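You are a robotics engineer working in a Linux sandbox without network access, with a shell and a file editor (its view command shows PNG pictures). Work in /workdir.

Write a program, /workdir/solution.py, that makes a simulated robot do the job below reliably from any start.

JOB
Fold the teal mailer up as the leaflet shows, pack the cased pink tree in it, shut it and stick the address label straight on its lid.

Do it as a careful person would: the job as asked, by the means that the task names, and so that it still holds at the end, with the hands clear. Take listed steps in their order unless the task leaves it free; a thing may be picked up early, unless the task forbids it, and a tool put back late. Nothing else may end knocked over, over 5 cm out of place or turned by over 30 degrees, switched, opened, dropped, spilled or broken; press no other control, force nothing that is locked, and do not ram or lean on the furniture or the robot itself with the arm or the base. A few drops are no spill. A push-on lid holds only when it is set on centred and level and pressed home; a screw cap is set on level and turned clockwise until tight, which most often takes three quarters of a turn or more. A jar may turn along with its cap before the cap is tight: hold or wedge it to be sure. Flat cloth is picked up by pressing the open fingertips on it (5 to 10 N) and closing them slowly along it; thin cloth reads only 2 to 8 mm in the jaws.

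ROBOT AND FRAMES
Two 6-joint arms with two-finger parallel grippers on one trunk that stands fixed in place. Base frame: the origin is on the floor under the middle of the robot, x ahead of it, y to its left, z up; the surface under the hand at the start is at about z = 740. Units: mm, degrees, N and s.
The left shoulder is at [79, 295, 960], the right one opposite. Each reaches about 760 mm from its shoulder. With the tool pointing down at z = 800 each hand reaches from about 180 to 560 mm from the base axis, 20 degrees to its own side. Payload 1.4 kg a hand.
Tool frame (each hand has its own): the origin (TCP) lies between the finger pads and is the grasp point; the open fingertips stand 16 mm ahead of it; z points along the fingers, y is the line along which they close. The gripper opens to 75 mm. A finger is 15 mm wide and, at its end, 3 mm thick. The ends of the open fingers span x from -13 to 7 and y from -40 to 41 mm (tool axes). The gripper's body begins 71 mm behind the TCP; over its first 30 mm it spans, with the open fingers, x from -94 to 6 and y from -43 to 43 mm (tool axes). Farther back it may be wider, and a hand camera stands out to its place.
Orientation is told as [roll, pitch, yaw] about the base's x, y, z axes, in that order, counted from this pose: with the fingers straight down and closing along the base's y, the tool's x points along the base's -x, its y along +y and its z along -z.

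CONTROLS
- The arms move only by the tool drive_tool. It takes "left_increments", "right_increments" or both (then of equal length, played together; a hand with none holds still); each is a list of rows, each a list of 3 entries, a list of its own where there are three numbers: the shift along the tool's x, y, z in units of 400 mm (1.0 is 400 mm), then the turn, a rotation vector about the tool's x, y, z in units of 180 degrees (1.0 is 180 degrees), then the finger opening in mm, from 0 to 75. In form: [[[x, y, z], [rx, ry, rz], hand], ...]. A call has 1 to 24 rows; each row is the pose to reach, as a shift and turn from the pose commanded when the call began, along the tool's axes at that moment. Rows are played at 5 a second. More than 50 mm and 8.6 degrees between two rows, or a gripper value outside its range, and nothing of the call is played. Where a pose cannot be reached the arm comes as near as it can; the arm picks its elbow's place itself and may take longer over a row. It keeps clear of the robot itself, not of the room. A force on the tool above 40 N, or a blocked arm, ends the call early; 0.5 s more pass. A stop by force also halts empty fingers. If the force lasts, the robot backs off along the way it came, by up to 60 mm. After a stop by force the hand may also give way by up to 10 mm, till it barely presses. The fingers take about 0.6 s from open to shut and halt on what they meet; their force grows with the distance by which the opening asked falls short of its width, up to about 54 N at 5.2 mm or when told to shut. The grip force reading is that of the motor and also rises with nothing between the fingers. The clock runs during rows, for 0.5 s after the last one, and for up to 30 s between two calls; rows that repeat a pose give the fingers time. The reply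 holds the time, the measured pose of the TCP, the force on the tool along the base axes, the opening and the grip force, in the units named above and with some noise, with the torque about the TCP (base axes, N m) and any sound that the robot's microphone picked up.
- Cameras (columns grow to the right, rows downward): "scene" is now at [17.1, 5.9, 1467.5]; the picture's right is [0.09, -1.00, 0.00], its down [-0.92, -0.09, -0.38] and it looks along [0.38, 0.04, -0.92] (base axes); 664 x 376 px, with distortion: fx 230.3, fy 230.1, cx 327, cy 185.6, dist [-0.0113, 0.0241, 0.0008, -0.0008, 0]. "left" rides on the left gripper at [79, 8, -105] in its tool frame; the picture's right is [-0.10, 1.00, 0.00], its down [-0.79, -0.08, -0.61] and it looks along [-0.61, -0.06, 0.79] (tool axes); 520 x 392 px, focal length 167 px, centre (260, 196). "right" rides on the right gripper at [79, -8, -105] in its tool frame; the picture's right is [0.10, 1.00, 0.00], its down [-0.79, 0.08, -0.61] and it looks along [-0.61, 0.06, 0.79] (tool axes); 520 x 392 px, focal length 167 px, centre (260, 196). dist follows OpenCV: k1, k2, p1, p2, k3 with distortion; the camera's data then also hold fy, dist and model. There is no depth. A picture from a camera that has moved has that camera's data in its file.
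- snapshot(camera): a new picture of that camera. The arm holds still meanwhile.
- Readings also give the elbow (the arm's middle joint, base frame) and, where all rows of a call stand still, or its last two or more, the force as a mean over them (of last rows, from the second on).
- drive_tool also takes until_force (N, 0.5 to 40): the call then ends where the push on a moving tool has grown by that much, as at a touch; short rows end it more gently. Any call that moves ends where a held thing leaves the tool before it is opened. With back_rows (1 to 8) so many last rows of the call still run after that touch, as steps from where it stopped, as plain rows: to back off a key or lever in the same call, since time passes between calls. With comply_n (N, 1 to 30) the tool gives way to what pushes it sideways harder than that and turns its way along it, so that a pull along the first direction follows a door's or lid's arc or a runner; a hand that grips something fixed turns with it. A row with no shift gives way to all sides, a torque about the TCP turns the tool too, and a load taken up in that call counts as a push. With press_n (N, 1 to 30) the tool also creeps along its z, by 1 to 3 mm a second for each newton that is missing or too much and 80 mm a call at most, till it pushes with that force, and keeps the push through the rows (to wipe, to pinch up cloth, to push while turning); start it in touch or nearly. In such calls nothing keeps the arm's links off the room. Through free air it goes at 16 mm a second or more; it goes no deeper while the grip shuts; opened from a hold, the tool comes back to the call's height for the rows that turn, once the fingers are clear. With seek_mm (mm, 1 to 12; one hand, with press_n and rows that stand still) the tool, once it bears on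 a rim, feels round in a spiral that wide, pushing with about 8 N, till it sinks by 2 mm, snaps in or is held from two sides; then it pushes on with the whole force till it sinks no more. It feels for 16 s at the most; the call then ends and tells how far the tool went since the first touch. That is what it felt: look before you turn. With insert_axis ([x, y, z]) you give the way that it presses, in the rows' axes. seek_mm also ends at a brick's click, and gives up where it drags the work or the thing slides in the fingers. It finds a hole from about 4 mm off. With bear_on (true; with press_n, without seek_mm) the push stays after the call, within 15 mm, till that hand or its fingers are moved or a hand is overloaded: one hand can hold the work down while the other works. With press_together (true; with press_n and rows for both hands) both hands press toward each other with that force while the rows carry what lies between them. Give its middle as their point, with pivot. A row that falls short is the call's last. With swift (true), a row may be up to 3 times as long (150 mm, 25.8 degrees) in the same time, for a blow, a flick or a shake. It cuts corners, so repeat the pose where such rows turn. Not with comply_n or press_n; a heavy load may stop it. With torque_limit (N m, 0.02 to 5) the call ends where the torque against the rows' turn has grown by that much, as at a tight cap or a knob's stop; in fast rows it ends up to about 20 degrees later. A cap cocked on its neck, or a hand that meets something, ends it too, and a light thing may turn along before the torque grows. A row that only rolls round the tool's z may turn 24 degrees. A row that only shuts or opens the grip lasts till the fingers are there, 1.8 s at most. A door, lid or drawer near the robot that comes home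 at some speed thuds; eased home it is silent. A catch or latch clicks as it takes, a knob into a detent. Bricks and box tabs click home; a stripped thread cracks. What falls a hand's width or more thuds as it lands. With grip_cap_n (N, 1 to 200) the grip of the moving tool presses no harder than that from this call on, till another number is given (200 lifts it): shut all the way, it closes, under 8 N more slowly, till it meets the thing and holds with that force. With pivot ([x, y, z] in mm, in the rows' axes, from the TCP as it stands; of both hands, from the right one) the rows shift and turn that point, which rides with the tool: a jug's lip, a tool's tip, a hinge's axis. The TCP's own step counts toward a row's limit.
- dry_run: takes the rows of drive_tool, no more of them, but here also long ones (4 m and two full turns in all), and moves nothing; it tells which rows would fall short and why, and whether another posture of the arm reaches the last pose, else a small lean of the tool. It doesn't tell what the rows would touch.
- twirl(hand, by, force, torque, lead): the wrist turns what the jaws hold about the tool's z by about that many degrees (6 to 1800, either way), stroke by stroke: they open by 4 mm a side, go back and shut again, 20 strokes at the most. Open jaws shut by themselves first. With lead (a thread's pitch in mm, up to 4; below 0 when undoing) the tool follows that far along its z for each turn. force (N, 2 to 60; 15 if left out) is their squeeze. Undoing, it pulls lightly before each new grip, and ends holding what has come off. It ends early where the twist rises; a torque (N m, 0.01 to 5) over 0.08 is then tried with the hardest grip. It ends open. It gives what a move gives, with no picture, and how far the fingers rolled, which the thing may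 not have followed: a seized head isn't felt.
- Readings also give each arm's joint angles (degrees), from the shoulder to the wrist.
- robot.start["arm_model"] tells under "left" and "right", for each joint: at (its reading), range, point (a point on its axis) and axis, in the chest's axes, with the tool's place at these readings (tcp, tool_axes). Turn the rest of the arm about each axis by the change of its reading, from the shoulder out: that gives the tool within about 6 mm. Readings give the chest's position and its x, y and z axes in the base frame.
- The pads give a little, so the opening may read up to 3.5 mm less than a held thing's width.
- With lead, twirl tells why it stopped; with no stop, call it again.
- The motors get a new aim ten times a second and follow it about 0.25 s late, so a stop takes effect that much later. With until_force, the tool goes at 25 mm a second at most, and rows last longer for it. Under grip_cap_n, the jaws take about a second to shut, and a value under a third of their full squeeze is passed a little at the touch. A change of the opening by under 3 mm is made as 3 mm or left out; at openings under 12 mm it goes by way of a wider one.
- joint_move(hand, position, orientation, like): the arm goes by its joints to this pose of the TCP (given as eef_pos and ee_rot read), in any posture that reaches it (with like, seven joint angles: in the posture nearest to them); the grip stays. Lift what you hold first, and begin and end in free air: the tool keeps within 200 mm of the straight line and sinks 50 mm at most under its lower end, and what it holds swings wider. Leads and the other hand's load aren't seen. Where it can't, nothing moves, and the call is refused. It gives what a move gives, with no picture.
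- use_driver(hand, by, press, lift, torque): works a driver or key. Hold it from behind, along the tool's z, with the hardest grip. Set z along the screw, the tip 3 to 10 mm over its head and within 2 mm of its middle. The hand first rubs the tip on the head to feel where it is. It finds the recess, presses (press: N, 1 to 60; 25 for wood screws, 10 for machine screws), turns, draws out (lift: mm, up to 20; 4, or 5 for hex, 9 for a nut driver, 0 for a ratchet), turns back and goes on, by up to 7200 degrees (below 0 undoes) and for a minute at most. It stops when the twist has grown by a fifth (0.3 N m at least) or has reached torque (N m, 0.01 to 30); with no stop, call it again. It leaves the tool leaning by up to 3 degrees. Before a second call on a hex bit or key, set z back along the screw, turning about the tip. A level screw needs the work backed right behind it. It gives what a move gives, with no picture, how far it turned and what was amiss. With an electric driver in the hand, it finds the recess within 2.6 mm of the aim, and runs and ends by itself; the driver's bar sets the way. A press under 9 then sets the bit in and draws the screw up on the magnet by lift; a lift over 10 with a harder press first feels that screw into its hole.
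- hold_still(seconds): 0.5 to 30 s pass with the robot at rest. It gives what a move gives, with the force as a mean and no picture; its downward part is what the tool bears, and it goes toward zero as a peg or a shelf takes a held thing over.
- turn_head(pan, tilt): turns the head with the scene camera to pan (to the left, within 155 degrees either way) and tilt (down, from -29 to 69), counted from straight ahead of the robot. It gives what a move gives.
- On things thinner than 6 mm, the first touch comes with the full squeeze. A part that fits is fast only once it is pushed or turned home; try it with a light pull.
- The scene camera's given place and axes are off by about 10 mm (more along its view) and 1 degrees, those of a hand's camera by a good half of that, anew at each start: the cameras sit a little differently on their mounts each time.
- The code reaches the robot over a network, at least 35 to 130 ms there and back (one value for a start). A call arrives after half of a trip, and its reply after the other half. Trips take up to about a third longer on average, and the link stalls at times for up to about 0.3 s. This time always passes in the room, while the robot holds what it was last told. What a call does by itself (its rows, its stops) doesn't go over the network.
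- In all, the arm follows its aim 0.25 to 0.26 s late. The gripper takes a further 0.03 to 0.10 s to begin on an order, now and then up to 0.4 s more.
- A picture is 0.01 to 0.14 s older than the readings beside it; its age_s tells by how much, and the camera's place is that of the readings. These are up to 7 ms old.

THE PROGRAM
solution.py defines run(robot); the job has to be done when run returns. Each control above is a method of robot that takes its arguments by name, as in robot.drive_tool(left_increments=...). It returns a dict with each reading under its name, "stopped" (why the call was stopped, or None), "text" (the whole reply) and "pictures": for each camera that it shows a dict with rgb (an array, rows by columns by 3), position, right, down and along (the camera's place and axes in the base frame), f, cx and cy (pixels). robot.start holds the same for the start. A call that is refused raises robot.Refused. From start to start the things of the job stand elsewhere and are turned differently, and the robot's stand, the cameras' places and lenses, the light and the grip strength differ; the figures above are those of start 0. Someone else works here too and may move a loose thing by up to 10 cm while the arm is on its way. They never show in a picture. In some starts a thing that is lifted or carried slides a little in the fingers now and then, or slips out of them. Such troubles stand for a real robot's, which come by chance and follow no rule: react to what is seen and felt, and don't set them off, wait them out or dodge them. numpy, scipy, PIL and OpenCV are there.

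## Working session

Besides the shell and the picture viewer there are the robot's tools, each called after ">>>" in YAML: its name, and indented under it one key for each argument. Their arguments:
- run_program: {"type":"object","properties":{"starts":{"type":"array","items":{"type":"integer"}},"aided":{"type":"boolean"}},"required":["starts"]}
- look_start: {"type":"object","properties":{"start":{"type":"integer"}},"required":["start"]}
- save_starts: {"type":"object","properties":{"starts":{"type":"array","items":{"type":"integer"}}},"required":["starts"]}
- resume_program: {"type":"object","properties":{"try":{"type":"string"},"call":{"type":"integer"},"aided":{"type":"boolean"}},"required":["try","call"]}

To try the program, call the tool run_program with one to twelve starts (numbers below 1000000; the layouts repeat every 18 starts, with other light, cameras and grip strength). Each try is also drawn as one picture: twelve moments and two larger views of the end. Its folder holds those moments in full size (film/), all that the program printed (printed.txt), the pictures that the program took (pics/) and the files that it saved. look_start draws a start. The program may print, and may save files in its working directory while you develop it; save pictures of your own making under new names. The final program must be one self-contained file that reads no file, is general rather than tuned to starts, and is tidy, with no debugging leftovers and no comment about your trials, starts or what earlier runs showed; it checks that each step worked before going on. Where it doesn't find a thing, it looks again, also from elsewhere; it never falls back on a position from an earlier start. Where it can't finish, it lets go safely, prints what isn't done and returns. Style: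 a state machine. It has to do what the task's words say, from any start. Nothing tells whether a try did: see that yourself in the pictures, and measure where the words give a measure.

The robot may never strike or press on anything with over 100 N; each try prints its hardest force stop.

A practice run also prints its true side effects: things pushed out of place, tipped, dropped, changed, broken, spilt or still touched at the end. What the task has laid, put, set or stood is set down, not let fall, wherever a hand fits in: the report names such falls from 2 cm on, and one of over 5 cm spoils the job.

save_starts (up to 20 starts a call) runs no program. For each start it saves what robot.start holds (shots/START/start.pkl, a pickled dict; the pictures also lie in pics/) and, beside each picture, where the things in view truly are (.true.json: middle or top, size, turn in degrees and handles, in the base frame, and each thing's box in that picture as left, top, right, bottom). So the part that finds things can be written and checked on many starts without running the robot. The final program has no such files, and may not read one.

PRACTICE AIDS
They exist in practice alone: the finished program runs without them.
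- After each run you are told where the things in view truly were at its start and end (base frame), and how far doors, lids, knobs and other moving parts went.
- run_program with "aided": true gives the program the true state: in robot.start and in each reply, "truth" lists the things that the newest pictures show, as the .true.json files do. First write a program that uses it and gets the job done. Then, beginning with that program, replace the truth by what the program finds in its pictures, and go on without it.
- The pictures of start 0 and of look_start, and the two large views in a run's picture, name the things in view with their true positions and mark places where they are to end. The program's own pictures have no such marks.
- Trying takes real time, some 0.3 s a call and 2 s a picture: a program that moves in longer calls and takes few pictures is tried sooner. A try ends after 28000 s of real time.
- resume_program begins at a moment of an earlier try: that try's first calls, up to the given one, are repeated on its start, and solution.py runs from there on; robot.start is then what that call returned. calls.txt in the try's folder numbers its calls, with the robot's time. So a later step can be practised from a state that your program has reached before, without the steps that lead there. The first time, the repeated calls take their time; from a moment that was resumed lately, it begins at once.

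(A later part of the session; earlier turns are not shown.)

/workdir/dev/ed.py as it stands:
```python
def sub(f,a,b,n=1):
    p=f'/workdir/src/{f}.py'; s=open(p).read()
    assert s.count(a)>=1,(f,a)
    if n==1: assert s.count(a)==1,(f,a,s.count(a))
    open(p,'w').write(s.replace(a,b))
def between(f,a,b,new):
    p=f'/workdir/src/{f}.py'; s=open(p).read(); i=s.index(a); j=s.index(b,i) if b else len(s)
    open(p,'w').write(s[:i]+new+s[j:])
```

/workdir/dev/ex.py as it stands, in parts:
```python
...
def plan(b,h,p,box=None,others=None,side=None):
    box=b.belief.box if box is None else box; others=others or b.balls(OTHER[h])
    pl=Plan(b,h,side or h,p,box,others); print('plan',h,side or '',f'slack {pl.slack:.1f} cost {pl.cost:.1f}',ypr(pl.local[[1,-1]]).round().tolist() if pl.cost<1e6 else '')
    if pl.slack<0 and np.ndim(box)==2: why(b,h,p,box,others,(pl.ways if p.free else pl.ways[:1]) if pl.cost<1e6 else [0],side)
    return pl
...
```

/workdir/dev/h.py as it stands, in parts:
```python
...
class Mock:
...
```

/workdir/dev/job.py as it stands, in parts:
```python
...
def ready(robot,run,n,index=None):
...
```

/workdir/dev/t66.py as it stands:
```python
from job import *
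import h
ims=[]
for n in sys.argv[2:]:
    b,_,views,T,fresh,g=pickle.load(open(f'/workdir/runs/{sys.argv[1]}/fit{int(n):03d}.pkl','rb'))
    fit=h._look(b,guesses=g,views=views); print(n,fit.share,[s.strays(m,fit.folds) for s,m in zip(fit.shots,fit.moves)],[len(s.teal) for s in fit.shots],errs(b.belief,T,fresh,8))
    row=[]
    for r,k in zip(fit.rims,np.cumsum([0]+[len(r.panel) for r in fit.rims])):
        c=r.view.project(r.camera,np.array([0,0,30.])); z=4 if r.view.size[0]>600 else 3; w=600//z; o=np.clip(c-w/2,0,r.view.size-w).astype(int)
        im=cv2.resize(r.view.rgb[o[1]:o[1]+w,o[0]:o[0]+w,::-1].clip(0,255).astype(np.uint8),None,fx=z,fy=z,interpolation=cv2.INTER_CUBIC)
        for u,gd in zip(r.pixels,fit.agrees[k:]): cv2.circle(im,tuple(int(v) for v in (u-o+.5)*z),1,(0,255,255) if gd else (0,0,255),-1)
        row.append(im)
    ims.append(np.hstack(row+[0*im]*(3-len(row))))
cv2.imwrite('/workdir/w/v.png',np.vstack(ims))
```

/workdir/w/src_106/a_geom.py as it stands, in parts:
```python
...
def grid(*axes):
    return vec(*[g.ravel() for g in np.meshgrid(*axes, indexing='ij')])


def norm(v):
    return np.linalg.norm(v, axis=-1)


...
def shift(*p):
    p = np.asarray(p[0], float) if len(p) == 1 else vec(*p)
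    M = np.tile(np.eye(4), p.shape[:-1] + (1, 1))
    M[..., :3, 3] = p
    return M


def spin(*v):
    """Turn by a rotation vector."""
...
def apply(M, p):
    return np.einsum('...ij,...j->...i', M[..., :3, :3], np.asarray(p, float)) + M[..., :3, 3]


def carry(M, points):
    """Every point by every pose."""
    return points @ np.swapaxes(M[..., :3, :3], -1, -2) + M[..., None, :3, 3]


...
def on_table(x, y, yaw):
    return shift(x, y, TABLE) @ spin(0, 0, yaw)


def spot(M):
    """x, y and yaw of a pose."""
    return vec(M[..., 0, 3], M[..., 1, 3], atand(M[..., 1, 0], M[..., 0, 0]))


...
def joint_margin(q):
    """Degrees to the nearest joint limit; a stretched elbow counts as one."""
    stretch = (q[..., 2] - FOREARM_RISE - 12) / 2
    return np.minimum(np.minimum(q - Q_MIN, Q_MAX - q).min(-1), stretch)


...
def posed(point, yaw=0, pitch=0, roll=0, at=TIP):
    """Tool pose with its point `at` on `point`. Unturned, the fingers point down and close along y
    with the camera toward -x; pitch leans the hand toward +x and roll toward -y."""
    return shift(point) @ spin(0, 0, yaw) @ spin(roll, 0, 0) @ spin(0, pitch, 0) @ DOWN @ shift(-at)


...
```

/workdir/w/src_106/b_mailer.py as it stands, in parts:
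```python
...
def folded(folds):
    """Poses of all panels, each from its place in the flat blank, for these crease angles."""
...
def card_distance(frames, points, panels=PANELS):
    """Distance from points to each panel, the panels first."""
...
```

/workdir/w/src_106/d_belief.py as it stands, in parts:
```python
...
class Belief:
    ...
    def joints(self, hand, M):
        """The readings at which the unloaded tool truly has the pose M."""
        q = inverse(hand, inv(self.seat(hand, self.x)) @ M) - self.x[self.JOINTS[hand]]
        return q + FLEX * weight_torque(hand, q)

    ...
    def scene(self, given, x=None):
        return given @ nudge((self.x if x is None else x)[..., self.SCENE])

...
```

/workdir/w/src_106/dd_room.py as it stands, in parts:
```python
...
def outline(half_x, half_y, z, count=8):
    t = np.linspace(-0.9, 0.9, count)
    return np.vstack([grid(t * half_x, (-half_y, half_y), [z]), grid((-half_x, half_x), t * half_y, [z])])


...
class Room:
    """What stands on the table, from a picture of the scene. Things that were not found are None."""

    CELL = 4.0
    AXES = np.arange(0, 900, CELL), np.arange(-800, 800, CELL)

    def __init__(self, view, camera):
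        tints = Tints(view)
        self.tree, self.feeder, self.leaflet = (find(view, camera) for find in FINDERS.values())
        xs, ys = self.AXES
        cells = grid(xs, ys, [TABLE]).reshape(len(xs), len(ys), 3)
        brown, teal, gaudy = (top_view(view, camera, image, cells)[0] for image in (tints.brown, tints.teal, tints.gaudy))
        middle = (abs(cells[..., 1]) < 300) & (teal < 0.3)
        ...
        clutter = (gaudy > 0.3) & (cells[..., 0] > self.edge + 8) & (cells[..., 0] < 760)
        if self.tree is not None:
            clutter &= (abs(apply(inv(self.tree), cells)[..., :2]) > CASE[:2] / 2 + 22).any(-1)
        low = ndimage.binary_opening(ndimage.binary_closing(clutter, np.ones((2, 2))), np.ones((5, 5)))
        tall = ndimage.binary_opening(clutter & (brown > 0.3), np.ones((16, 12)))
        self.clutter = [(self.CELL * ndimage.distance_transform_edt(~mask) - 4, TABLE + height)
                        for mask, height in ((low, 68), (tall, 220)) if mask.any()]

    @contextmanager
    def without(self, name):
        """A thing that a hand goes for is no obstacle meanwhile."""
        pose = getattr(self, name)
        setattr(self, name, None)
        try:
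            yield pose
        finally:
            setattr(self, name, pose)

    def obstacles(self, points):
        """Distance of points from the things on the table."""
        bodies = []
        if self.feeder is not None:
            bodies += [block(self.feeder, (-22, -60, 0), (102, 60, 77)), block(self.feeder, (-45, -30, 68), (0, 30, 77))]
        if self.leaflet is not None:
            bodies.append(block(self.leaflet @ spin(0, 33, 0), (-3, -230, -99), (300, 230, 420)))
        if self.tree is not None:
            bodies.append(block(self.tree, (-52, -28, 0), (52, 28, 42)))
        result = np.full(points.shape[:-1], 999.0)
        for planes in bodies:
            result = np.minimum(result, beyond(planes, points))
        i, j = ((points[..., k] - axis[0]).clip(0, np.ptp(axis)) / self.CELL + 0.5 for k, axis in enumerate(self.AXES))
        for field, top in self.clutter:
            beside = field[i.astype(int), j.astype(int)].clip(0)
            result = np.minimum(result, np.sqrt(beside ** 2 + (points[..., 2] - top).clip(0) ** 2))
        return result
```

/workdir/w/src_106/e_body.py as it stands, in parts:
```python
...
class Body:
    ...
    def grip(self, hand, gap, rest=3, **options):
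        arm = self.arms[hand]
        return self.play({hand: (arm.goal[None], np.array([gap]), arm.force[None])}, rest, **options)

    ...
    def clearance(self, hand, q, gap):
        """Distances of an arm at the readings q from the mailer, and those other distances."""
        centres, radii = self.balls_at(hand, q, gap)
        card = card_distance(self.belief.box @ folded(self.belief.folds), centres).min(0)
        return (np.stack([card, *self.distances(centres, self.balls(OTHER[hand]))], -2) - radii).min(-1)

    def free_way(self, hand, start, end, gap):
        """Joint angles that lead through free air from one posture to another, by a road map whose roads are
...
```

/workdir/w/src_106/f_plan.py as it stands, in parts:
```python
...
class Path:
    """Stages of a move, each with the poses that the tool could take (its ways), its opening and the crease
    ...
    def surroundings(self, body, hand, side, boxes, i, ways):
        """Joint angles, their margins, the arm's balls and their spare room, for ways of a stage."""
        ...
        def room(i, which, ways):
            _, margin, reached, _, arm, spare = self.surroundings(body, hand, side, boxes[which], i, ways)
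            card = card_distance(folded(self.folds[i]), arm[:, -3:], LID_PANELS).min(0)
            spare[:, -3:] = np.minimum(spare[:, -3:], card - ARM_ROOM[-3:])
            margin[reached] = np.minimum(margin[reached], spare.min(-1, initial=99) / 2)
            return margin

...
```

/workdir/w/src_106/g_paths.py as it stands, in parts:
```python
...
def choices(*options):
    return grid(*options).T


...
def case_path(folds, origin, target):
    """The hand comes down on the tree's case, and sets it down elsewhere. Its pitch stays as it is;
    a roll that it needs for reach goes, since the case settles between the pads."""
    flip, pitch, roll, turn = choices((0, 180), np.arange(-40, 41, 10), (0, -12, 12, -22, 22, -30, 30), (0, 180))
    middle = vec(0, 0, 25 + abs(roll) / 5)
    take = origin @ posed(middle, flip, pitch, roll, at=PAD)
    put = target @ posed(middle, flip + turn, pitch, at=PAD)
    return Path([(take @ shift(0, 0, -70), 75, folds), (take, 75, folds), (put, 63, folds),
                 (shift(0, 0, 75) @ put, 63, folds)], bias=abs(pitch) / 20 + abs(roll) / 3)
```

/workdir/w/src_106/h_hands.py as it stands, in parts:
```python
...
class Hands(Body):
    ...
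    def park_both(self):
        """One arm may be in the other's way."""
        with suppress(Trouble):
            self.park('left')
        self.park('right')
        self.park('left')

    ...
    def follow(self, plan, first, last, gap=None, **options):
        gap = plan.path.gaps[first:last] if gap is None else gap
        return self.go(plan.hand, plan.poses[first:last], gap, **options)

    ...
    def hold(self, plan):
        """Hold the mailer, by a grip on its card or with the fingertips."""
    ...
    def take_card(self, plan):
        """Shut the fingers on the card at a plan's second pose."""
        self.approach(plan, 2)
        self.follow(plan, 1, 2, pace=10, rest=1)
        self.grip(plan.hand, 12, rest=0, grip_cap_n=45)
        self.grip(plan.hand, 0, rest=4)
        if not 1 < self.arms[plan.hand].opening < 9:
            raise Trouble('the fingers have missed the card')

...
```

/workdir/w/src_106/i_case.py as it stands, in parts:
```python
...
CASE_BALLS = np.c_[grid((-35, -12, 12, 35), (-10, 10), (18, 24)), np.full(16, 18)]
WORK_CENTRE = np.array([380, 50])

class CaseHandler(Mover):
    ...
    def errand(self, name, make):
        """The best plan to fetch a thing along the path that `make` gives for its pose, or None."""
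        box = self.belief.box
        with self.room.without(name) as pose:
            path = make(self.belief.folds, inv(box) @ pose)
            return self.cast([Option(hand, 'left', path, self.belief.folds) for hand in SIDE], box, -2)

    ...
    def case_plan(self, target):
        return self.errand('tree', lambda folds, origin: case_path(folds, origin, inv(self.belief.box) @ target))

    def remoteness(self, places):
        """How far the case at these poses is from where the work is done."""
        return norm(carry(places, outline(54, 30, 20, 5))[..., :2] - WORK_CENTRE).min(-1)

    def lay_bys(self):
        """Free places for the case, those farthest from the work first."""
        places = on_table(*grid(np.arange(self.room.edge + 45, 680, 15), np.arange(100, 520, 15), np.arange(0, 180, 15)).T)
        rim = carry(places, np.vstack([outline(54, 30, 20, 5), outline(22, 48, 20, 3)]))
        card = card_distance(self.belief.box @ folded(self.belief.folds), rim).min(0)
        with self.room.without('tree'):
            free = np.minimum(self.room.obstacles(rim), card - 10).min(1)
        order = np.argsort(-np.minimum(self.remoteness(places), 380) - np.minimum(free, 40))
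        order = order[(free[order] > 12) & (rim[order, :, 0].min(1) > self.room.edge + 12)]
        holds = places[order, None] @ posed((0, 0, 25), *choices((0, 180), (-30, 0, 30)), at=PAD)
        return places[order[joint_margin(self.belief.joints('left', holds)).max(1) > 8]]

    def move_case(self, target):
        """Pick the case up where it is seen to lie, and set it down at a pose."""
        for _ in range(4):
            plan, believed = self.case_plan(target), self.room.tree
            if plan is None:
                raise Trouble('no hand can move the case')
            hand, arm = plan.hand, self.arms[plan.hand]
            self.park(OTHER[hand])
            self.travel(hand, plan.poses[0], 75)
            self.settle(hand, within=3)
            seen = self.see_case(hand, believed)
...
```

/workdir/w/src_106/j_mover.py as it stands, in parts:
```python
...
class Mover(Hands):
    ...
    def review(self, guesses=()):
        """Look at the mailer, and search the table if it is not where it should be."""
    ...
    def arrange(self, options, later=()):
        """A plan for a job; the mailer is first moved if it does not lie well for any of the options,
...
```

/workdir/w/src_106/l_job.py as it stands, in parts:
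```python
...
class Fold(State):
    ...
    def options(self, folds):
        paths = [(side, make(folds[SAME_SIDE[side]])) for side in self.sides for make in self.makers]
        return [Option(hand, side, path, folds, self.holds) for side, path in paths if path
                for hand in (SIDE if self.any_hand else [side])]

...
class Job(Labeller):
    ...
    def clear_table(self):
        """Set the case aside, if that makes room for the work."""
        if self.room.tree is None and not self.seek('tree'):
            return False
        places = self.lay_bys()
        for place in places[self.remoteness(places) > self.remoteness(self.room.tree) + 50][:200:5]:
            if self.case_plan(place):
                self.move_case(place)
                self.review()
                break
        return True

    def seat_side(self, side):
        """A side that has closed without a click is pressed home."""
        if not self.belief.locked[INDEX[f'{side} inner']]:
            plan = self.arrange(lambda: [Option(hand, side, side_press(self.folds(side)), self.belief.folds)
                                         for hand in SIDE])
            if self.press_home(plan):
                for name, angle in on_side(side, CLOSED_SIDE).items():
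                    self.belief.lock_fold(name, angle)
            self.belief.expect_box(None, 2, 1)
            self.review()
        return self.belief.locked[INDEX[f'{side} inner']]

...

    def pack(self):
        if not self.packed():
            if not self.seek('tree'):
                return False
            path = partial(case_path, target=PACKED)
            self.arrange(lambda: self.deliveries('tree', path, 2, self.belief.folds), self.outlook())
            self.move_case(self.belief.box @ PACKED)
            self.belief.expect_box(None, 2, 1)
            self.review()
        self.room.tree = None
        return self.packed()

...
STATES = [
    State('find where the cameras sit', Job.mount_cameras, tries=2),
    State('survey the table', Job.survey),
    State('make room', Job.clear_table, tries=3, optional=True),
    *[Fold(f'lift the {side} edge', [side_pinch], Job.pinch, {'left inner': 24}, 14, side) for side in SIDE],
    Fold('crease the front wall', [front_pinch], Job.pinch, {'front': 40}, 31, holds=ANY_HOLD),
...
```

View /workdir/runs/106_start6/film.png

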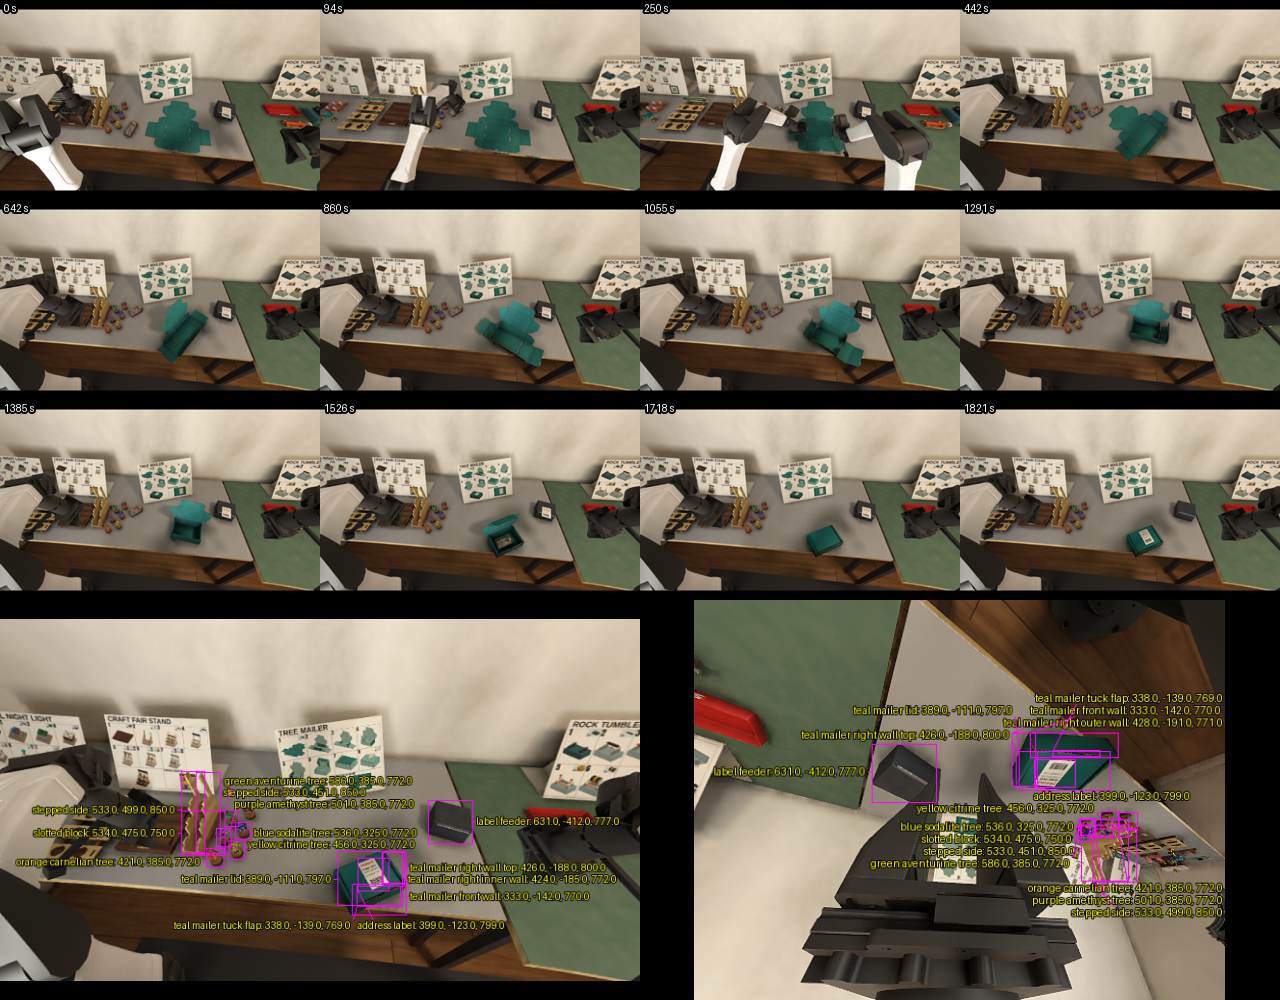

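```bash
cd /workdir/dev; export OMP_NUM_THREADS=1 OPENBLAS_NUM_THREADS=1; grep -A14 "^74[0-9] LOOK" ../runs/106_start3/log.txt | tail -16 | cut -c1-160; ls ../runs/106_start3/pics | tail -32 | head -14 | tr '\n' ' '; cat > t67.py <<'EOF'
from job import *
b=ready(Mock(),'106_start3',757,19)
print('tree',spot(b.room.tree),'leaflet',spot(b.room.leaflet),'edge',b.room.edge)
box=b.belief.box
with b.room.without('tree') as pose:
    path=case_path(b.belief.folds,inv(box)@pose,PACKED)
    flip,pitch,roll,turn=choices((0,180),np.arange(-40,41,10),(0,-12,12,-22,22,-30,30),(0,180))
    W=np.arange(len(flip)); R=[]
    for i in (0,1):
        q,m,r,c,a,sp=path.surroundings(b,'left','left',box,i,W); s=np.full(len(W),-99.); s[r]=sp.min(1); k=np.zeros(len(W),int); k[r]=sp.argmin(1); R+=[m,s,k]
    R=np.array(R).T; o=np.argsort(-R[:,[0,1,3,4]].min(1))
    for j in o[:16:2]: print(flip[j],pitch[j],roll[j],R[j].round())
    xs,ys=np.arange(150,800,2.),np.arange(-100,750,2.)
    im=np.dstack([np.clip(b.room.obstacles(grid(xs,ys,[740+z])).reshape(len(xs),len(ys))*8,0,255) for z in (20,100,200)]).astype(np.uint8)[::-1,::-1]
im=cv2.resize(im,None,fx=2,fy=2); P=carry(pose,outline(50,26,0))
for p in P: cv2.circle(im,(int(750-p[1]),int(800-p[0])),2,(0,0,255),-1)
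f=sorted(glob.glob('/workdir/runs/106_start3/pics/*scene.png'))[-1]; s=cv2.resize(cv2.imread(f)[60:300,60:360],None,fx=650/240,fy=650/240,interpolation=cv2.INTER_CUBIC)
cv2.imwrite('/workdir/w/v.png',np.hstack([im[:650],s[:650]]))
EOF
python3 t67.py
```

```text
745 LOOK scene left right 0.74 821 0.7s front ?/89 back ?/86 Lfear ?/89 Lbear ?/89 Louter ?/90 Ltop ?/80 Linner ?/100 Lwing ?/5 Rfear ?/90 Rbear ?/90 Router ?/9
746 l [444.6 401.7 81.8] err [-0.7 2.3 -3.8] rot [0 0 -0] F [-0 -1 0] gap 26>26.4 0N travel<move_case
747 l [445.2 401.9 81.5] err [-0.1 2.4 -4.0] rot [0 1 0] F [-17 2 -2] gap 75>74.9 0N travel<move_case
748 l [442.6 398.9 78.1] err [-2.6 -0.5 -7.4] rot [0 1 -0] F [-8 1 1] gap 75>74.9 0N settle<move_case
749 l [445.7 398.8 88.3] err [0.5 -0.6 2.7] rot [0 -0 -0] F [2 -0 2] gap 75>74.9 0N settle<move_case
750 l [446.1 398.8 89.4] err [0.8 -0.6 3.8] rot [-0 -0 -0] F [2 -0 1] gap 75>74.9 0N settle<move_case
751 l [446.0 399.3 88.1] err [0.8 -0.1 2.6] rot [-0 -0 0] F [-6 1 -1] gap 75>74.9 0N settle<move_case
753 l [168.9 471.1 277.8] err [1.2 -2.5 1.4] rot [1 1 0] F [-10 4 -8] gap 75>74.9 0N travel<park
## 754 pack the tree TROUBLE
757 LOOK scene left right 0.75 824 0.6s front ?/89 back ?/86 Lfear ?/89 Lbear ?/89 Louter ?/90 Ltop ?/80 Linner ?/100 Lwing ?/5 Rfear ?/90 Rbear ?/90 Router ?/9
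## 759 pack the tree TROUBLE
762 LOOK scene left right 0.75 833 0.8s front ?/89 back ?/86 Lfear ?/89 Lbear ?/89 Louter ?/90 Ltop ?/80 Linner ?/100 Lwing ?/5 Rfear ?/90 Rbear ?/90 Router ?/9
## 764 pack the tree TROUBLE
767 LOOK scene left right 0.74 816 0.7s front ?/89 back ?/86 Lfear ?/89 Lbear ?/89 Louter ?/90 Ltop ?/80 Linner ?/100 Lwing ?/6 Rfear ?/90 Rbear ?/90 Router ?/9
## 769 pack the tree TROUBLE
820_right.json 820_right.png 821_scene.json 821_scene.png 822_scene.json 822_scene.png 823_scene.json 823_scene.png 824_left.json 824_left.png 825_right.json 825_right.png 826_scene.json 826_scene.png tree [606.6 533.6  43. ] leaflet [659.5 112.6  -2.3] edge 185.0
0.0 -20.0 -22.0 [  9.  -0.  55.  -0. -11.  71.]
0.0 -30.0 -12.0 [ 19.   7.  55.  11. -20.  60.]
0.0 -30.0 0.0 [ 13.  25.  14.   5. -21.  60.]
0.0 -40.0 30.0 [  9.  15.  60.   2. -24.  60.]
0.0 -40.0 22.0 [ 14.  12.  60.   7. -29.  60.]
0.0 -20.0 -30.0 [ 12. -23.  55.   4. -30.  71.]
0.0 -40.0 -22.0 [ 31. -19.  54.  22. -31.  60.]
0.0 -40.0 12.0 [ 19.  11.  60.  12. -31.  60.]
```

View /workdir/w/v.png

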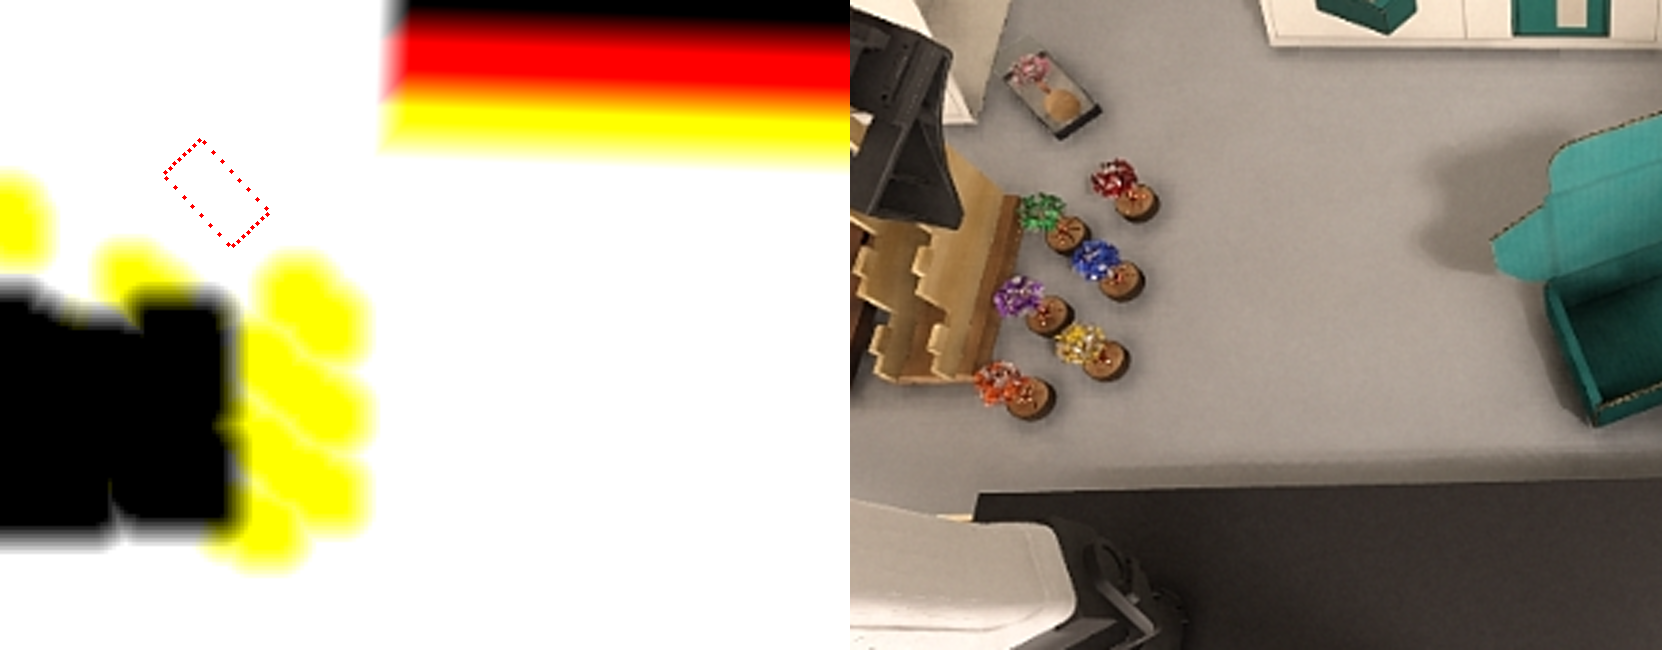

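```bash
cd /workdir/dev; export OMP_NUM_THREADS=1 OPENBLAS_NUM_THREADS=1; cat > t68.py <<'EOF'
from job import *
for run,n in (('106_start6',364),('106_start3',372)):
    b=ready(Mock(),run,n,10); b.park_both()
    p=b.arrange(lambda:STATES[10].options(b.belief.folds))
    q=p.q[0]; print('start',b.arms['left'].goal,'end',q,'clear',b.clearance('left',q,0))
    def t():
        t0=time.time()
        try: r=b.free_way('left',b.arms['left'].goal,q,0); print('way',len(r),time.time()-t0)
        except Trouble as e: print(e,time.time()-t0)
    t(); b.hold(p.holder); print('clear',b.clearance('left',q,0)); t(); t()
EOF
python3 t68.py; sed -n '/^2[012][0-9] /p;/^23[0-5] /p' ../runs/106_start1/log.txt | cut -c1-150 | tail -22; grep -B3 -A3 "\[6\].*TROUBLE" ../runs/106_start14/printed.txt | cut -c1-200
```

```text
  use ll 3 [[-165, 10, 30], [-165, -30, 50]] hold bottom 64 6 at [ 439. -128.   51.] 3s
start [-28.4  -2.9  98.5  72.1  72.9 -49.4] end [ 71.1  58.4  69.8  46.  108.1 -39.6] clear [ 14.2 291.9  12.2  21.3  93.1]
way 82 1.1003825664520264
clear [ 14.2 291.9  12.2  21.3  40.2]
no free way for the left hand 4.399878740310669
way 87 5.837319850921631
  use ll 2 [[-150, 10, 30], [-150, -40, 40]] hold bottom 64 6 at [439. -24.  53.] 3s
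start [-27.1  -2.   98.   72.2  76.1 -52.6] end [ 70.1  45.1  99.7  30.1 121.5 -27.9] clear [ 14.6 123.9  11.6  15.2 146.7]
way 73 1.0796422958374023
clear [ 14.6 123.9  11.6  15.2  54.8]
way 106 7.433532953262329
way 91 5.457072734832764
222 r [-1.1 -126.8 5.9] err [-2.7 0.4 -1.1] rot [1 0 -0] F [-9 1 -15] gap 64>64.0 0N pinch<fold
222 l [-50.1 72.2 1.4] err [-1.7 1.7 -0.8] rot [1 0 -0] F [9 4 -16] gap 49>68.2 8N pinch<fold
223 l [-49.9 72.4 1.3] err [-1.5 1.8 -1.0] rot [1 0 -0] F [8 5 -16] gap 49>67.9 15N pinch<fold
224 r [-1.0 -125.9 5.7] err [-2.5 1.3 -1.4] rot [1 0 0] F [-9 1 -15] gap 64>64.0 1N pinch<fold
224 l [-49.7 72.6 1.9] err [1.9 1.2 -1.3] rot [1 -1 -0] F [8 4 -16] gap 49>67.9 14N pinch<fold
225 r [-1.1 -125.8 5.7] err [-2.5 1.4 -1.3] rot [1 1 0] F [-13 3 -15] gap 64>64.4 1N pinch<fold
225 l [-49.4 72.8 1.9] err [2.1 1.2 -2.1] rot [0 -1 -0] F [10 -4 -17] gap 49>67.5 12N pinch<fold
226 r [-1.0 -125.4 5.7] err [-2.4 1.7 -1.3] rot [1 0 0] F [-10 1 -15] gap 64>64.4 2N pinch<fold
226 l [-49.0 73.0 2.6] err [2.3 1.4 -2.2] rot [1 -1 -0] F [8 1 -18] gap 49>67.1 9N pinch<fold
227 r [-1.1 -125.2 5.8] err [-2.5 1.9 -1.1] rot [1 0 0] F [-8 1 -15] gap 64>64.4 1N pinch<fold
227 l [-49.2 72.9 2.6] err [4.5 0.9 -2.0] rot [1 -1 -0] F [5 5 -19] gap 49>65.1 10N pinch<fold
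228 r [-1.3 -125.1 5.7] err [-2.7 2.0 -1.3] rot [1 0 0] F [-6 0 -15] gap 64>64.0 0N pinch<fold
228 l [-49.5 72.7 2.3] err [7.3 0.6 -1.6] rot [0 -2 -0] F [6 3 -20] gap 49>63.6 8N pinch<fold
229 r [-1.3 -125.2 5.7] err [-2.7 1.9 -1.2] rot [1 0 0] F [-6 1 -15] gap 64>64.0 0N pinch<fold
229 l [-50.0 72.5 2.1] err [10.4 0.3 -0.4] rot [0 -2 -0] F [1 8 -21] gap 49>61.6 7N pinch<fold
230 r [5.0 -124.3 9.3] err [0.0 0.0 0.0] rot [-0 0 0] F [0 0 0] gap 64>64.0 0N pinch<fold
230 l [-61.0 77.3 7.2] err [0.0 0.0 0.0] rot [0 -0 0] F [0 0 0] gap 49>48.4 0N pinch<fold
231 l [-55.2 72.8 1.3] err [5.9 -4.5 -5.9] rot [-2 -2 -1] F [2 -3 1] gap 49>48.4 0N back_off<recover
232 l [-60.4 72.6 7.8] err [0.6 -4.7 0.6] rot [-2 0 0] F [2 -3 -1] gap 72>72.2 0N back_off<recover
233 l [-20.9 74.7 27.3] err [7.0 -2.7 -10.3] rot [-2 -2 -1] F [22 -31 1] gap 72>72.2 0N back_off<recover
234 l [164.4 425.9 243.7] err [4.3 -0.4 -14.0] rot [-2 -2 -1] F [25 -4 29] gap 72>72.2 0N travel<park
235 l [159.5 427.5 257.2] err [-0.6 1.2 -0.6] rot [0 -0 0] F [6 -1 5] gap 72>72.2 0N travel<park
284-321 [5] crease the front wall: True | front ?/33 | box 373 -11 11 est 364 -16 11 106s 464M
  use ll 7 [[-90, -25, 21], [-90, -25, 4]] at [364. -16.  11.] 0s
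  STOP 328 stopped in row 1 (left hand): the held thing left the tool; the commanded pose is now the measured one
321-328 [6] raise the front wall: TROUBLE | front 36/33 | box 376 -11 12 est 364 -16 11 13s 464M
raise the front wall: a move ended early: stopped in row 1 (left hand): the held thing left the tool; the commanded pose is now the measured one
  use ll 6 [[-90, -35, 21], [-90, -35, 4]] at [368. -16.  12.] 0s
335-353 [6] raise the front wall: True | front ?/81 Linner 21/18 | box 379 -21 12 est 371 -26 12 77s 464M
```

```bash
cd /workdir/dev; export OMP_NUM_THREADS=1 OPENBLAS_NUM_THREADS=1; sed -n '/^32[2-9] /p;/^33[6-9] /p;/^34[0-6] /p' ../runs/106_start14/log.txt | cut -c1-150; grep "^2[345][0-9] LOOK" ../runs/106_start1/log.txt | cut -c1-200;  python3 t66.py 106_start1 243
```

```text
322 l [50.8 465.5 257.0] err [-2.2 2.1 -0.8] rot [0 0 0] F [1 -0 2] gap 30>29.9 0N travel<approach
323 l [-78.5 -4.0 57.1] err [-1.4 2.9 -1.8] rot [1 0 0] F [0 0 -1] gap 30>29.9 0N travel<approach
324 LOOK left 0.99 211 0.2s front 33/33 Linner 21/19 Rinner 23/23 box 364 -16 11
325 l [-106.8 -8.7 48.6] err [-0.8 3.5 -1.7] rot [1 0 0] F [-0 -2 -1] gap 30>29.9 0N settle<approach
326 l [-106.0 -13.8 50.7] err [-0.1 -1.5 0.3] rot [-0 0 -0] F [-1 0 -1] gap 30>29.9 0N settle<approach
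327 l [-95.5 -23.2 25.2] err [0.5 1.7 0.2] rot [0 0 0] F [-0 -1 -2] gap 30>29.9 0N take_card<roll
328 l [-92.6 -26.5 26.5] err [0.0 0.0 0.0] rot [-0 -0 0] F [0 0 0] gap 12>11.2 9N take_card<roll
329 l [-91.3 -27.0 28.0] err [1.3 -0.5 1.5] rot [-0 -0 -0] F [0 -1 -0] gap 12>10.8 6N back_off<recover
336 l [42.9 434.9 262.0] err [-3.2 -0.8 1.9] rot [0 -0 -0] F [5 2 4] gap 30>29.5 0N travel<approach
337 l [-103.5 -31.3 47.5] err [1.3 1.4 -0.7] rot [0 -0 0] F [-1 2 -2] gap 30>29.5 0N travel<approach
338 LOOK left 0.98 185 0.2s front 33/33 Linner 21/19 Rinner 23/23 box 368 -16 12
339 l [-103.7 -31.1 46.7] err [1.0 1.7 -1.4] rot [1 0 0] F [-1 2 -1] gap 30>29.5 0N settle<approach
340 l [-105.5 -34.2 48.1] err [-0.7 -1.5 -0.1] rot [-0 -0 -0] F [-1 4 0] gap 30>29.5 0N settle<approach
341 l [-94.3 -49.4 26.0] err [1.7 0.5 0.8] rot [0 -0 -0] F [0 -3 -1] gap 30>29.5 0N take_card<roll
342 l [-93.8 -50.1 26.2] err [2.1 -0.2 1.0] rot [-0 -0 -0] F [-0 -2 -1] gap 12>12.6 4N take_card<roll
343 l [-80.8 -60.1 45.3] err [15.2 -10.2 20.1] rot [-3 -4 1] F [-0 -3 -6] gap 0>2.5 59N take_card<roll
344 l [-25.2 -56.4 36.4] err [5.6 -6.4 9.7] rot [-2 -1 0] F [16 -10 -5] gap 0>2.2 59N roll<fold
346 l [-62.5 -60.6 51.8] err [-0.8 -10.6 12.6] rot [-2 0 -0] F [-1 2 -3] gap 0>2.2 59N roll<fold
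243 LOOK scene left right 0.93 1252 7.4s front ?/20 Linner 30/29 Rinner ?/24 box 407 3 28
246 LOOK right 0.87 363 0.2s front 20/20 Linner ?/29 Rinner 23/24 box 407 3 29
252 LOOK left 0.69 196 0.8s front 20/20 Linner 30/29 Rinner 23/24 box 407 3 29
243 0.9336316181953765 [np.int64(58), np.int64(0), np.int64(34)] [1904, 1738, 1687] front ?/20 Linner 30/29 Rinner ?/24 box 407 3 28
```

View /workdir/w/v.png

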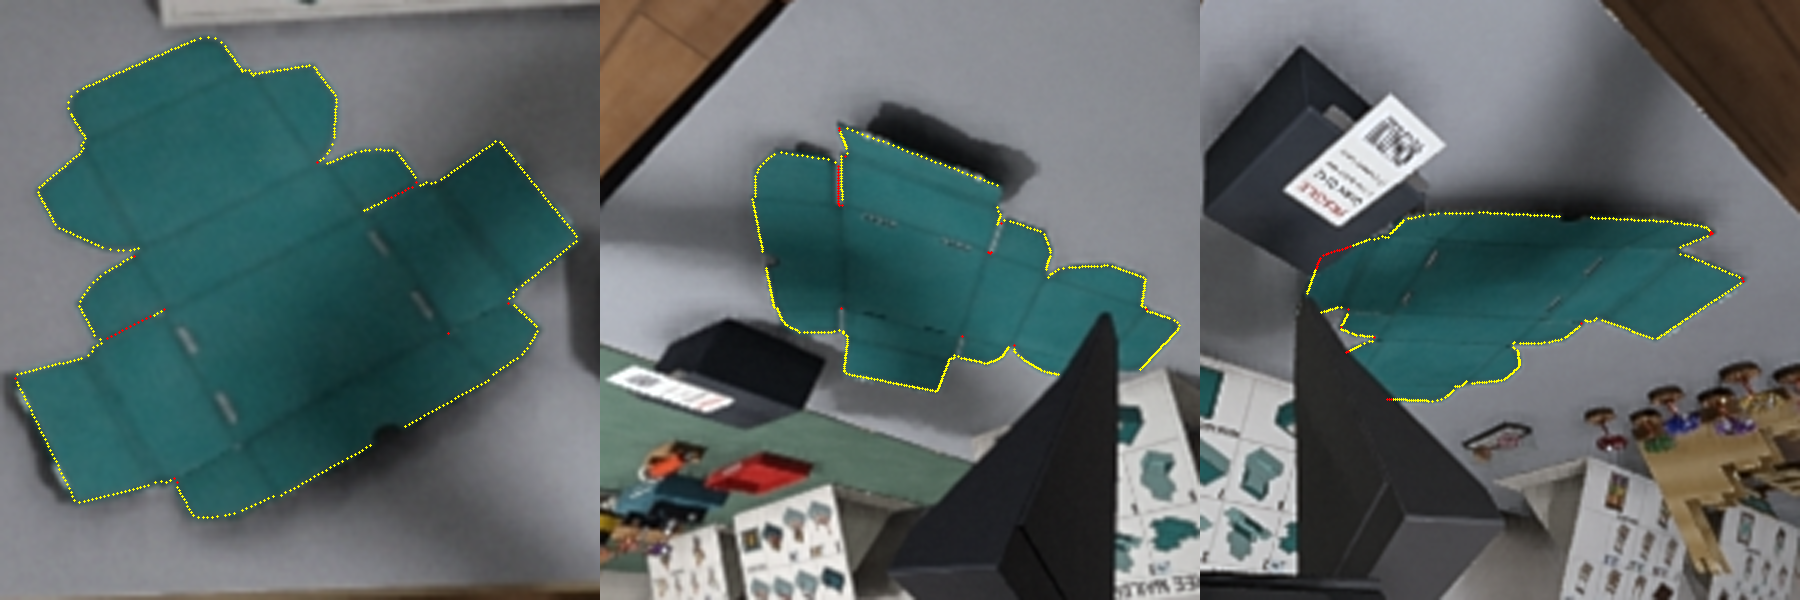

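```bash
cd /workdir/dev; export OMP_NUM_THREADS=1 OPENBLAS_NUM_THREADS=1; cat > e5.py <<'EOF'
from ed import *
between('g_paths','    flip, pitch, roll, turn = choices((0, 180), np.arange(-40, 41, 10)','    return Path([(take @ shift(0, 0, -70)','''    flip, pitch, roll, along, skew, turn = choices((0, 180), np.arange(-40, 41, 10), (0, -12, 12, -22, 22, -30, 30),
                                                   (0, -18, 18), (0, -12, 12), (0, 180))
    middle = vec(along, 0, 25 + abs(roll) / 5)
    take = origin @ posed(middle, flip + skew, pitch, roll, at=PAD)
    put = target @ spin(0, 0, turn) @ posed(middle, flip, pitch, at=PAD)
''')
sub('g_paths','bias=abs(pitch) / 20 + abs(roll) / 3)','\n                bias=abs(pitch) / 20 + (abs(roll) + abs(along) / 2 + abs(skew)) / 3)')
sub('g_paths','63, folds)], \n','63, folds)],\n')
sub('g_paths','a roll that it needs for reach goes, since','a roll or a skew that it needs for reach goes, since')
sub('h_hands','''        self.grip(plan.hand, 12, rest=0, grip_cap_n=45)
        self.grip(plan.hand, 0, rest=4)
''','''        self.follow(plan, 1, 2, gap=12, sliding=True, grip_cap_n=45)
        self.follow(plan, 1, 2, gap=0, sliding=True, rest=4)
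''')
EOF
python3 e5.py; cat > t67.py <<'EOF'
from job import *
b=ready(Mock(),'106_start3',757,19)
box=b.belief.box
with b.room.without('tree') as pose:
    t=time.time(); path=case_path(b.belief.folds,inv(box)@pose,PACKED); print(time.time()-t)
    C=choices((0, 180), np.arange(-40, 41, 10), (0, -12, 12, -22, 22, -30, 30),(0, -18, 18), (0, -12, 12), (0, 180))
    W=np.arange(C.shape[1]); R=[]
    for i in (0,1):
        q,m,r,c,a,sp=path.surroundings(b,'left','left',box,i,W); s=np.full(len(W),-99.); s[r]=sp.min(1); k=np.zeros(len(W),int); k[r]=sp.argmin(1); R+=[m,s,k]
    R=np.array(R).T; o=np.argsort(-R[:,[0,1,3,4]].min(1)); print(time.time()-t)
    for j in o[:20:2]: print(C[:,j],R[j].round())
b.pack()
EOF
python3 t67.py
```

```text
0.35486626625061035
0.3709287643432617
[  0. -20. -12. -18.  12.   0.] [11. 10. 14.  5.  3. 60.]
[  0. -20. -12. -18.   0. 180.] [ 9.  6. 14.  3.  3. 60.]
[  0. -20. -12. -18. -12.   0.] [ 6. 11. 39. -3.  3. 60.]
[  0. -40.  22. -18.  12.   0.] [ 5. 35.  8.  1. -3. 60.]
[  0. -40.  12.   0.  12.   0.] [11. 29. 60.  5. -6. 60.]
[  0. -40.  12. -18.  12.   0.] [15. 28.  5. 10. -6. 60.]
[  0. -30.   0. -18.  12.   0.] [14. 32. 15.  8. -9. 60.]
[  0. -20. -22.   0.   0.   0.] [  9.  -0.  55.  -0. -11.  71.]
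[  0. -40.   0. -18.  12.   0.] [ 24.  21.   8.  18. -12.  60.]
[  0. -40.   0.   0.  12. 180.] [ 21.  18.  60.  14. -12.  60.]
  use ll 4 [[-90, -20, 0], [-90, -20, 0]] at [318. -81.  19.] 0s
  MOCK clear left [293.2 -24.9   9.3  74.6 533. ]
  case to [318. -81. 109.] None
```

```bash
cd /workdir/dev; export OMP_NUM_THREADS=1 OPENBLAS_NUM_THREADS=1; cat > e6.py <<'EOF'
from ed import *
between('dd_room','    @contextmanager','    def obstacles','''    @contextmanager
    def without(self, name, daring=0):
        """A thing that a hand goes for is no obstacle meanwhile. The others are drawn generously, so a daring hand
        may come that much nearer to them."""
        pose, self.daring = getattr(self, name), daring
        setattr(self, name, None)
        try:
            yield pose
        finally:
            setattr(self, name, pose)
            self.daring = 0

''')
sub('dd_room','''(points[..., 2] - top).clip(0) ** 2))
        return result''','''(points[..., 2] - top).clip(0) ** 2))
        return result + self.daring''')
sub('dd_room','''    CELL = 4.0
    AXES''','''    CELL, daring = 4.0, 0
    AXES''')
sub('i_case','''        with self.room.without(name) as pose:''','''        with self.room.without(name, 3 * len(self.mishaps)) as pose:''',0)
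between('i_case','    def lay_bys(self)','    def move_case','''    def lay_bys(self):
        """Free places for the case that are easy to get at, those farthest from the work first."""
        places = on_table(*grid(np.arange(self.room.edge + 45, 660, 15), np.arange(100, 420, 15), np.arange(0, 180, 15)).T)
        rim = carry(places, np.vstack([outline(54, 30, 20, 5), outline(22, 48, 20, 3)]))
        card = card_distance(self.belief.box @ folded(self.belief.folds), rim).min(0)
        with self.room.without('tree'):
            free = np.minimum(self.room.obstacles(rim), card - 10).min(1)
            overhead = self.room.obstacles(apply(places, (0, 0, 190)))
        order = np.argsort(-np.minimum(self.remoteness(places), 380) - np.minimum(free, 40))
        order = order[(free[order] > 12) & (overhead[order] > 100) & (rim[order, :, 0].min(1) > self.room.edge + 12)]
        holds = places[order, None] @ posed((0, 0, 25), *choices((0, 180), (-30, 0, 30)), at=PAD)
        return places[order[joint_margin(self.belief.joints('left', holds)).max(1) > 8]]

    def set_aside(self, places):
        """Move the case to one of the first of these places, if a hand can."""
        for place in places[:200:5]:
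            if self.case_plan(place):
                self.move_case(place)
                self.review()
                return

''')
between('l_job','        for place in places[self.remoteness','    def seat_side','''        self.set_aside(places[self.remoteness(places) > self.remoteness(self.room.tree) + 50])
        return True

''')
sub('l_job','''            path = partial(case_path, target=PACKED)
''','''            if len(self.mishaps) in (2, 4):
                places = self.lay_bys()
                self.set_aside(places[np.argsort(norm(places[:, :2, 3] - HANDY))])
            path = partial(case_path, target=PACKED)
''')
sub('l_job','''    def pack(self):
''','''    def pack(self):
        """A case that will not go in from where it lies is first brought to a handier place."""
''')
sub('i_case','''WORK_CENTRE = np.array([380, 50])''','''WORK_CENTRE, HANDY = np.array([380, 50]), np.array([450, 280])''')
EOF
python3 e6.py; cat > t69.py <<'EOF'
from job import *
for L in range(18):
    R=f'104_start{L}' if os.path.isdir(f'../runs/104_start{L}') else f'049_start{L}'
    n=max(int(f.split('ck')[-1][:-4]) for f in glob.glob(f'../runs/{R}/ck*.pkl'))
    b=ready(Mock(),R,n,2); t0=spot(b.room.tree); t=time.time(); b.clear_table(); print(L,t0,spot(b.room.tree),b.remoteness(b.room.tree).round(),'leaflet',spot(b.room.leaflet),round(time.time()-t))
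EOF
python3 t69.py | grep -v "case to\|MOCK clear"
```

```text
0 [335.7 347.4 152.1] [650. 415.   0.] 401.0 leaflet [678.3  93.6   1.4] 2
1 [372.  323.2 133.3] [658. 385.  15.] 376.0 leaflet [707.  -86.    2.2] 3
2 [374.3 398.8   6.3] [639. 400. 165.] 391.0 leaflet [753.2  90.    4.4] 2
3 [502.2 257.4 -69. ] [620. 415.  45.] 379.0 leaflet [659.9 114.8  -2.2] 2
  MOCK limit left 39.2 plate 0.7 [-26.   19.6 126.7  48.8  55.6 -50.6]
4 [276.4 299.2 -15.7] [590. 355. 150.] 339.0 leaflet [673.7  37.6  -4.1] 14
5 [ 567.6  177.7 -118.5] [651. 385.  30.] 371.0 leaflet [705.2  -7.4   0.8] 3
6 [443.3 234.  160.5] [601. 235. 120.] 254.0 leaflet [748.7 -11.4  18.7] 2
7 [ 412.   351.  -178.7] [620. 400. 165.] 382.0 leaflet [681.2  43.6   1.5] 2
8 [580.8 187.1 142.5] [658. 340. 165.] 353.0 leaflet [727.2   8.4   3.2] 2
9 [486.4 313.  131.8] [620. 415.   0.] 386.0 leaflet [636.7 109.    2. ] 2
10 [ 468.   222.9 -138.7] [620. 400.   0.] 373.0 leaflet [ 677.8 -109.    -0.9] 6
11 [678.4 284.8  73.5] [678.4 284.8  73.5] 320.0 leaflet [767.6  16.   -0.1] 0
12 [ 385.6  401.6 -164.3] [575. 415. 150.] 384.0 leaflet [678.6 156.4  -0.1] 2
13 [ 356.2  260.  -136.2] [650. 415.  30.] 394.0 leaflet [642.3 -58.6  -3.5] 3
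14 [433.7 279.  -33. ] [650. 310.  30.] 316.0 leaflet [ 763.6 -107.6    1.9] 3
15 [443.6 269.3 -39.8] [650. 415.  30.] 394.0 leaflet [616.5  37.6   1.2] 2
16 [249.6 313.1 -96. ] [590. 415. 150.] 391.0 leaflet [631.7  21.    2.4] 2
17 [348.2 309.4  89.3] [650. 415.  30.] 394.0 leaflet [644.5 -58.6  -1.8] 2
```

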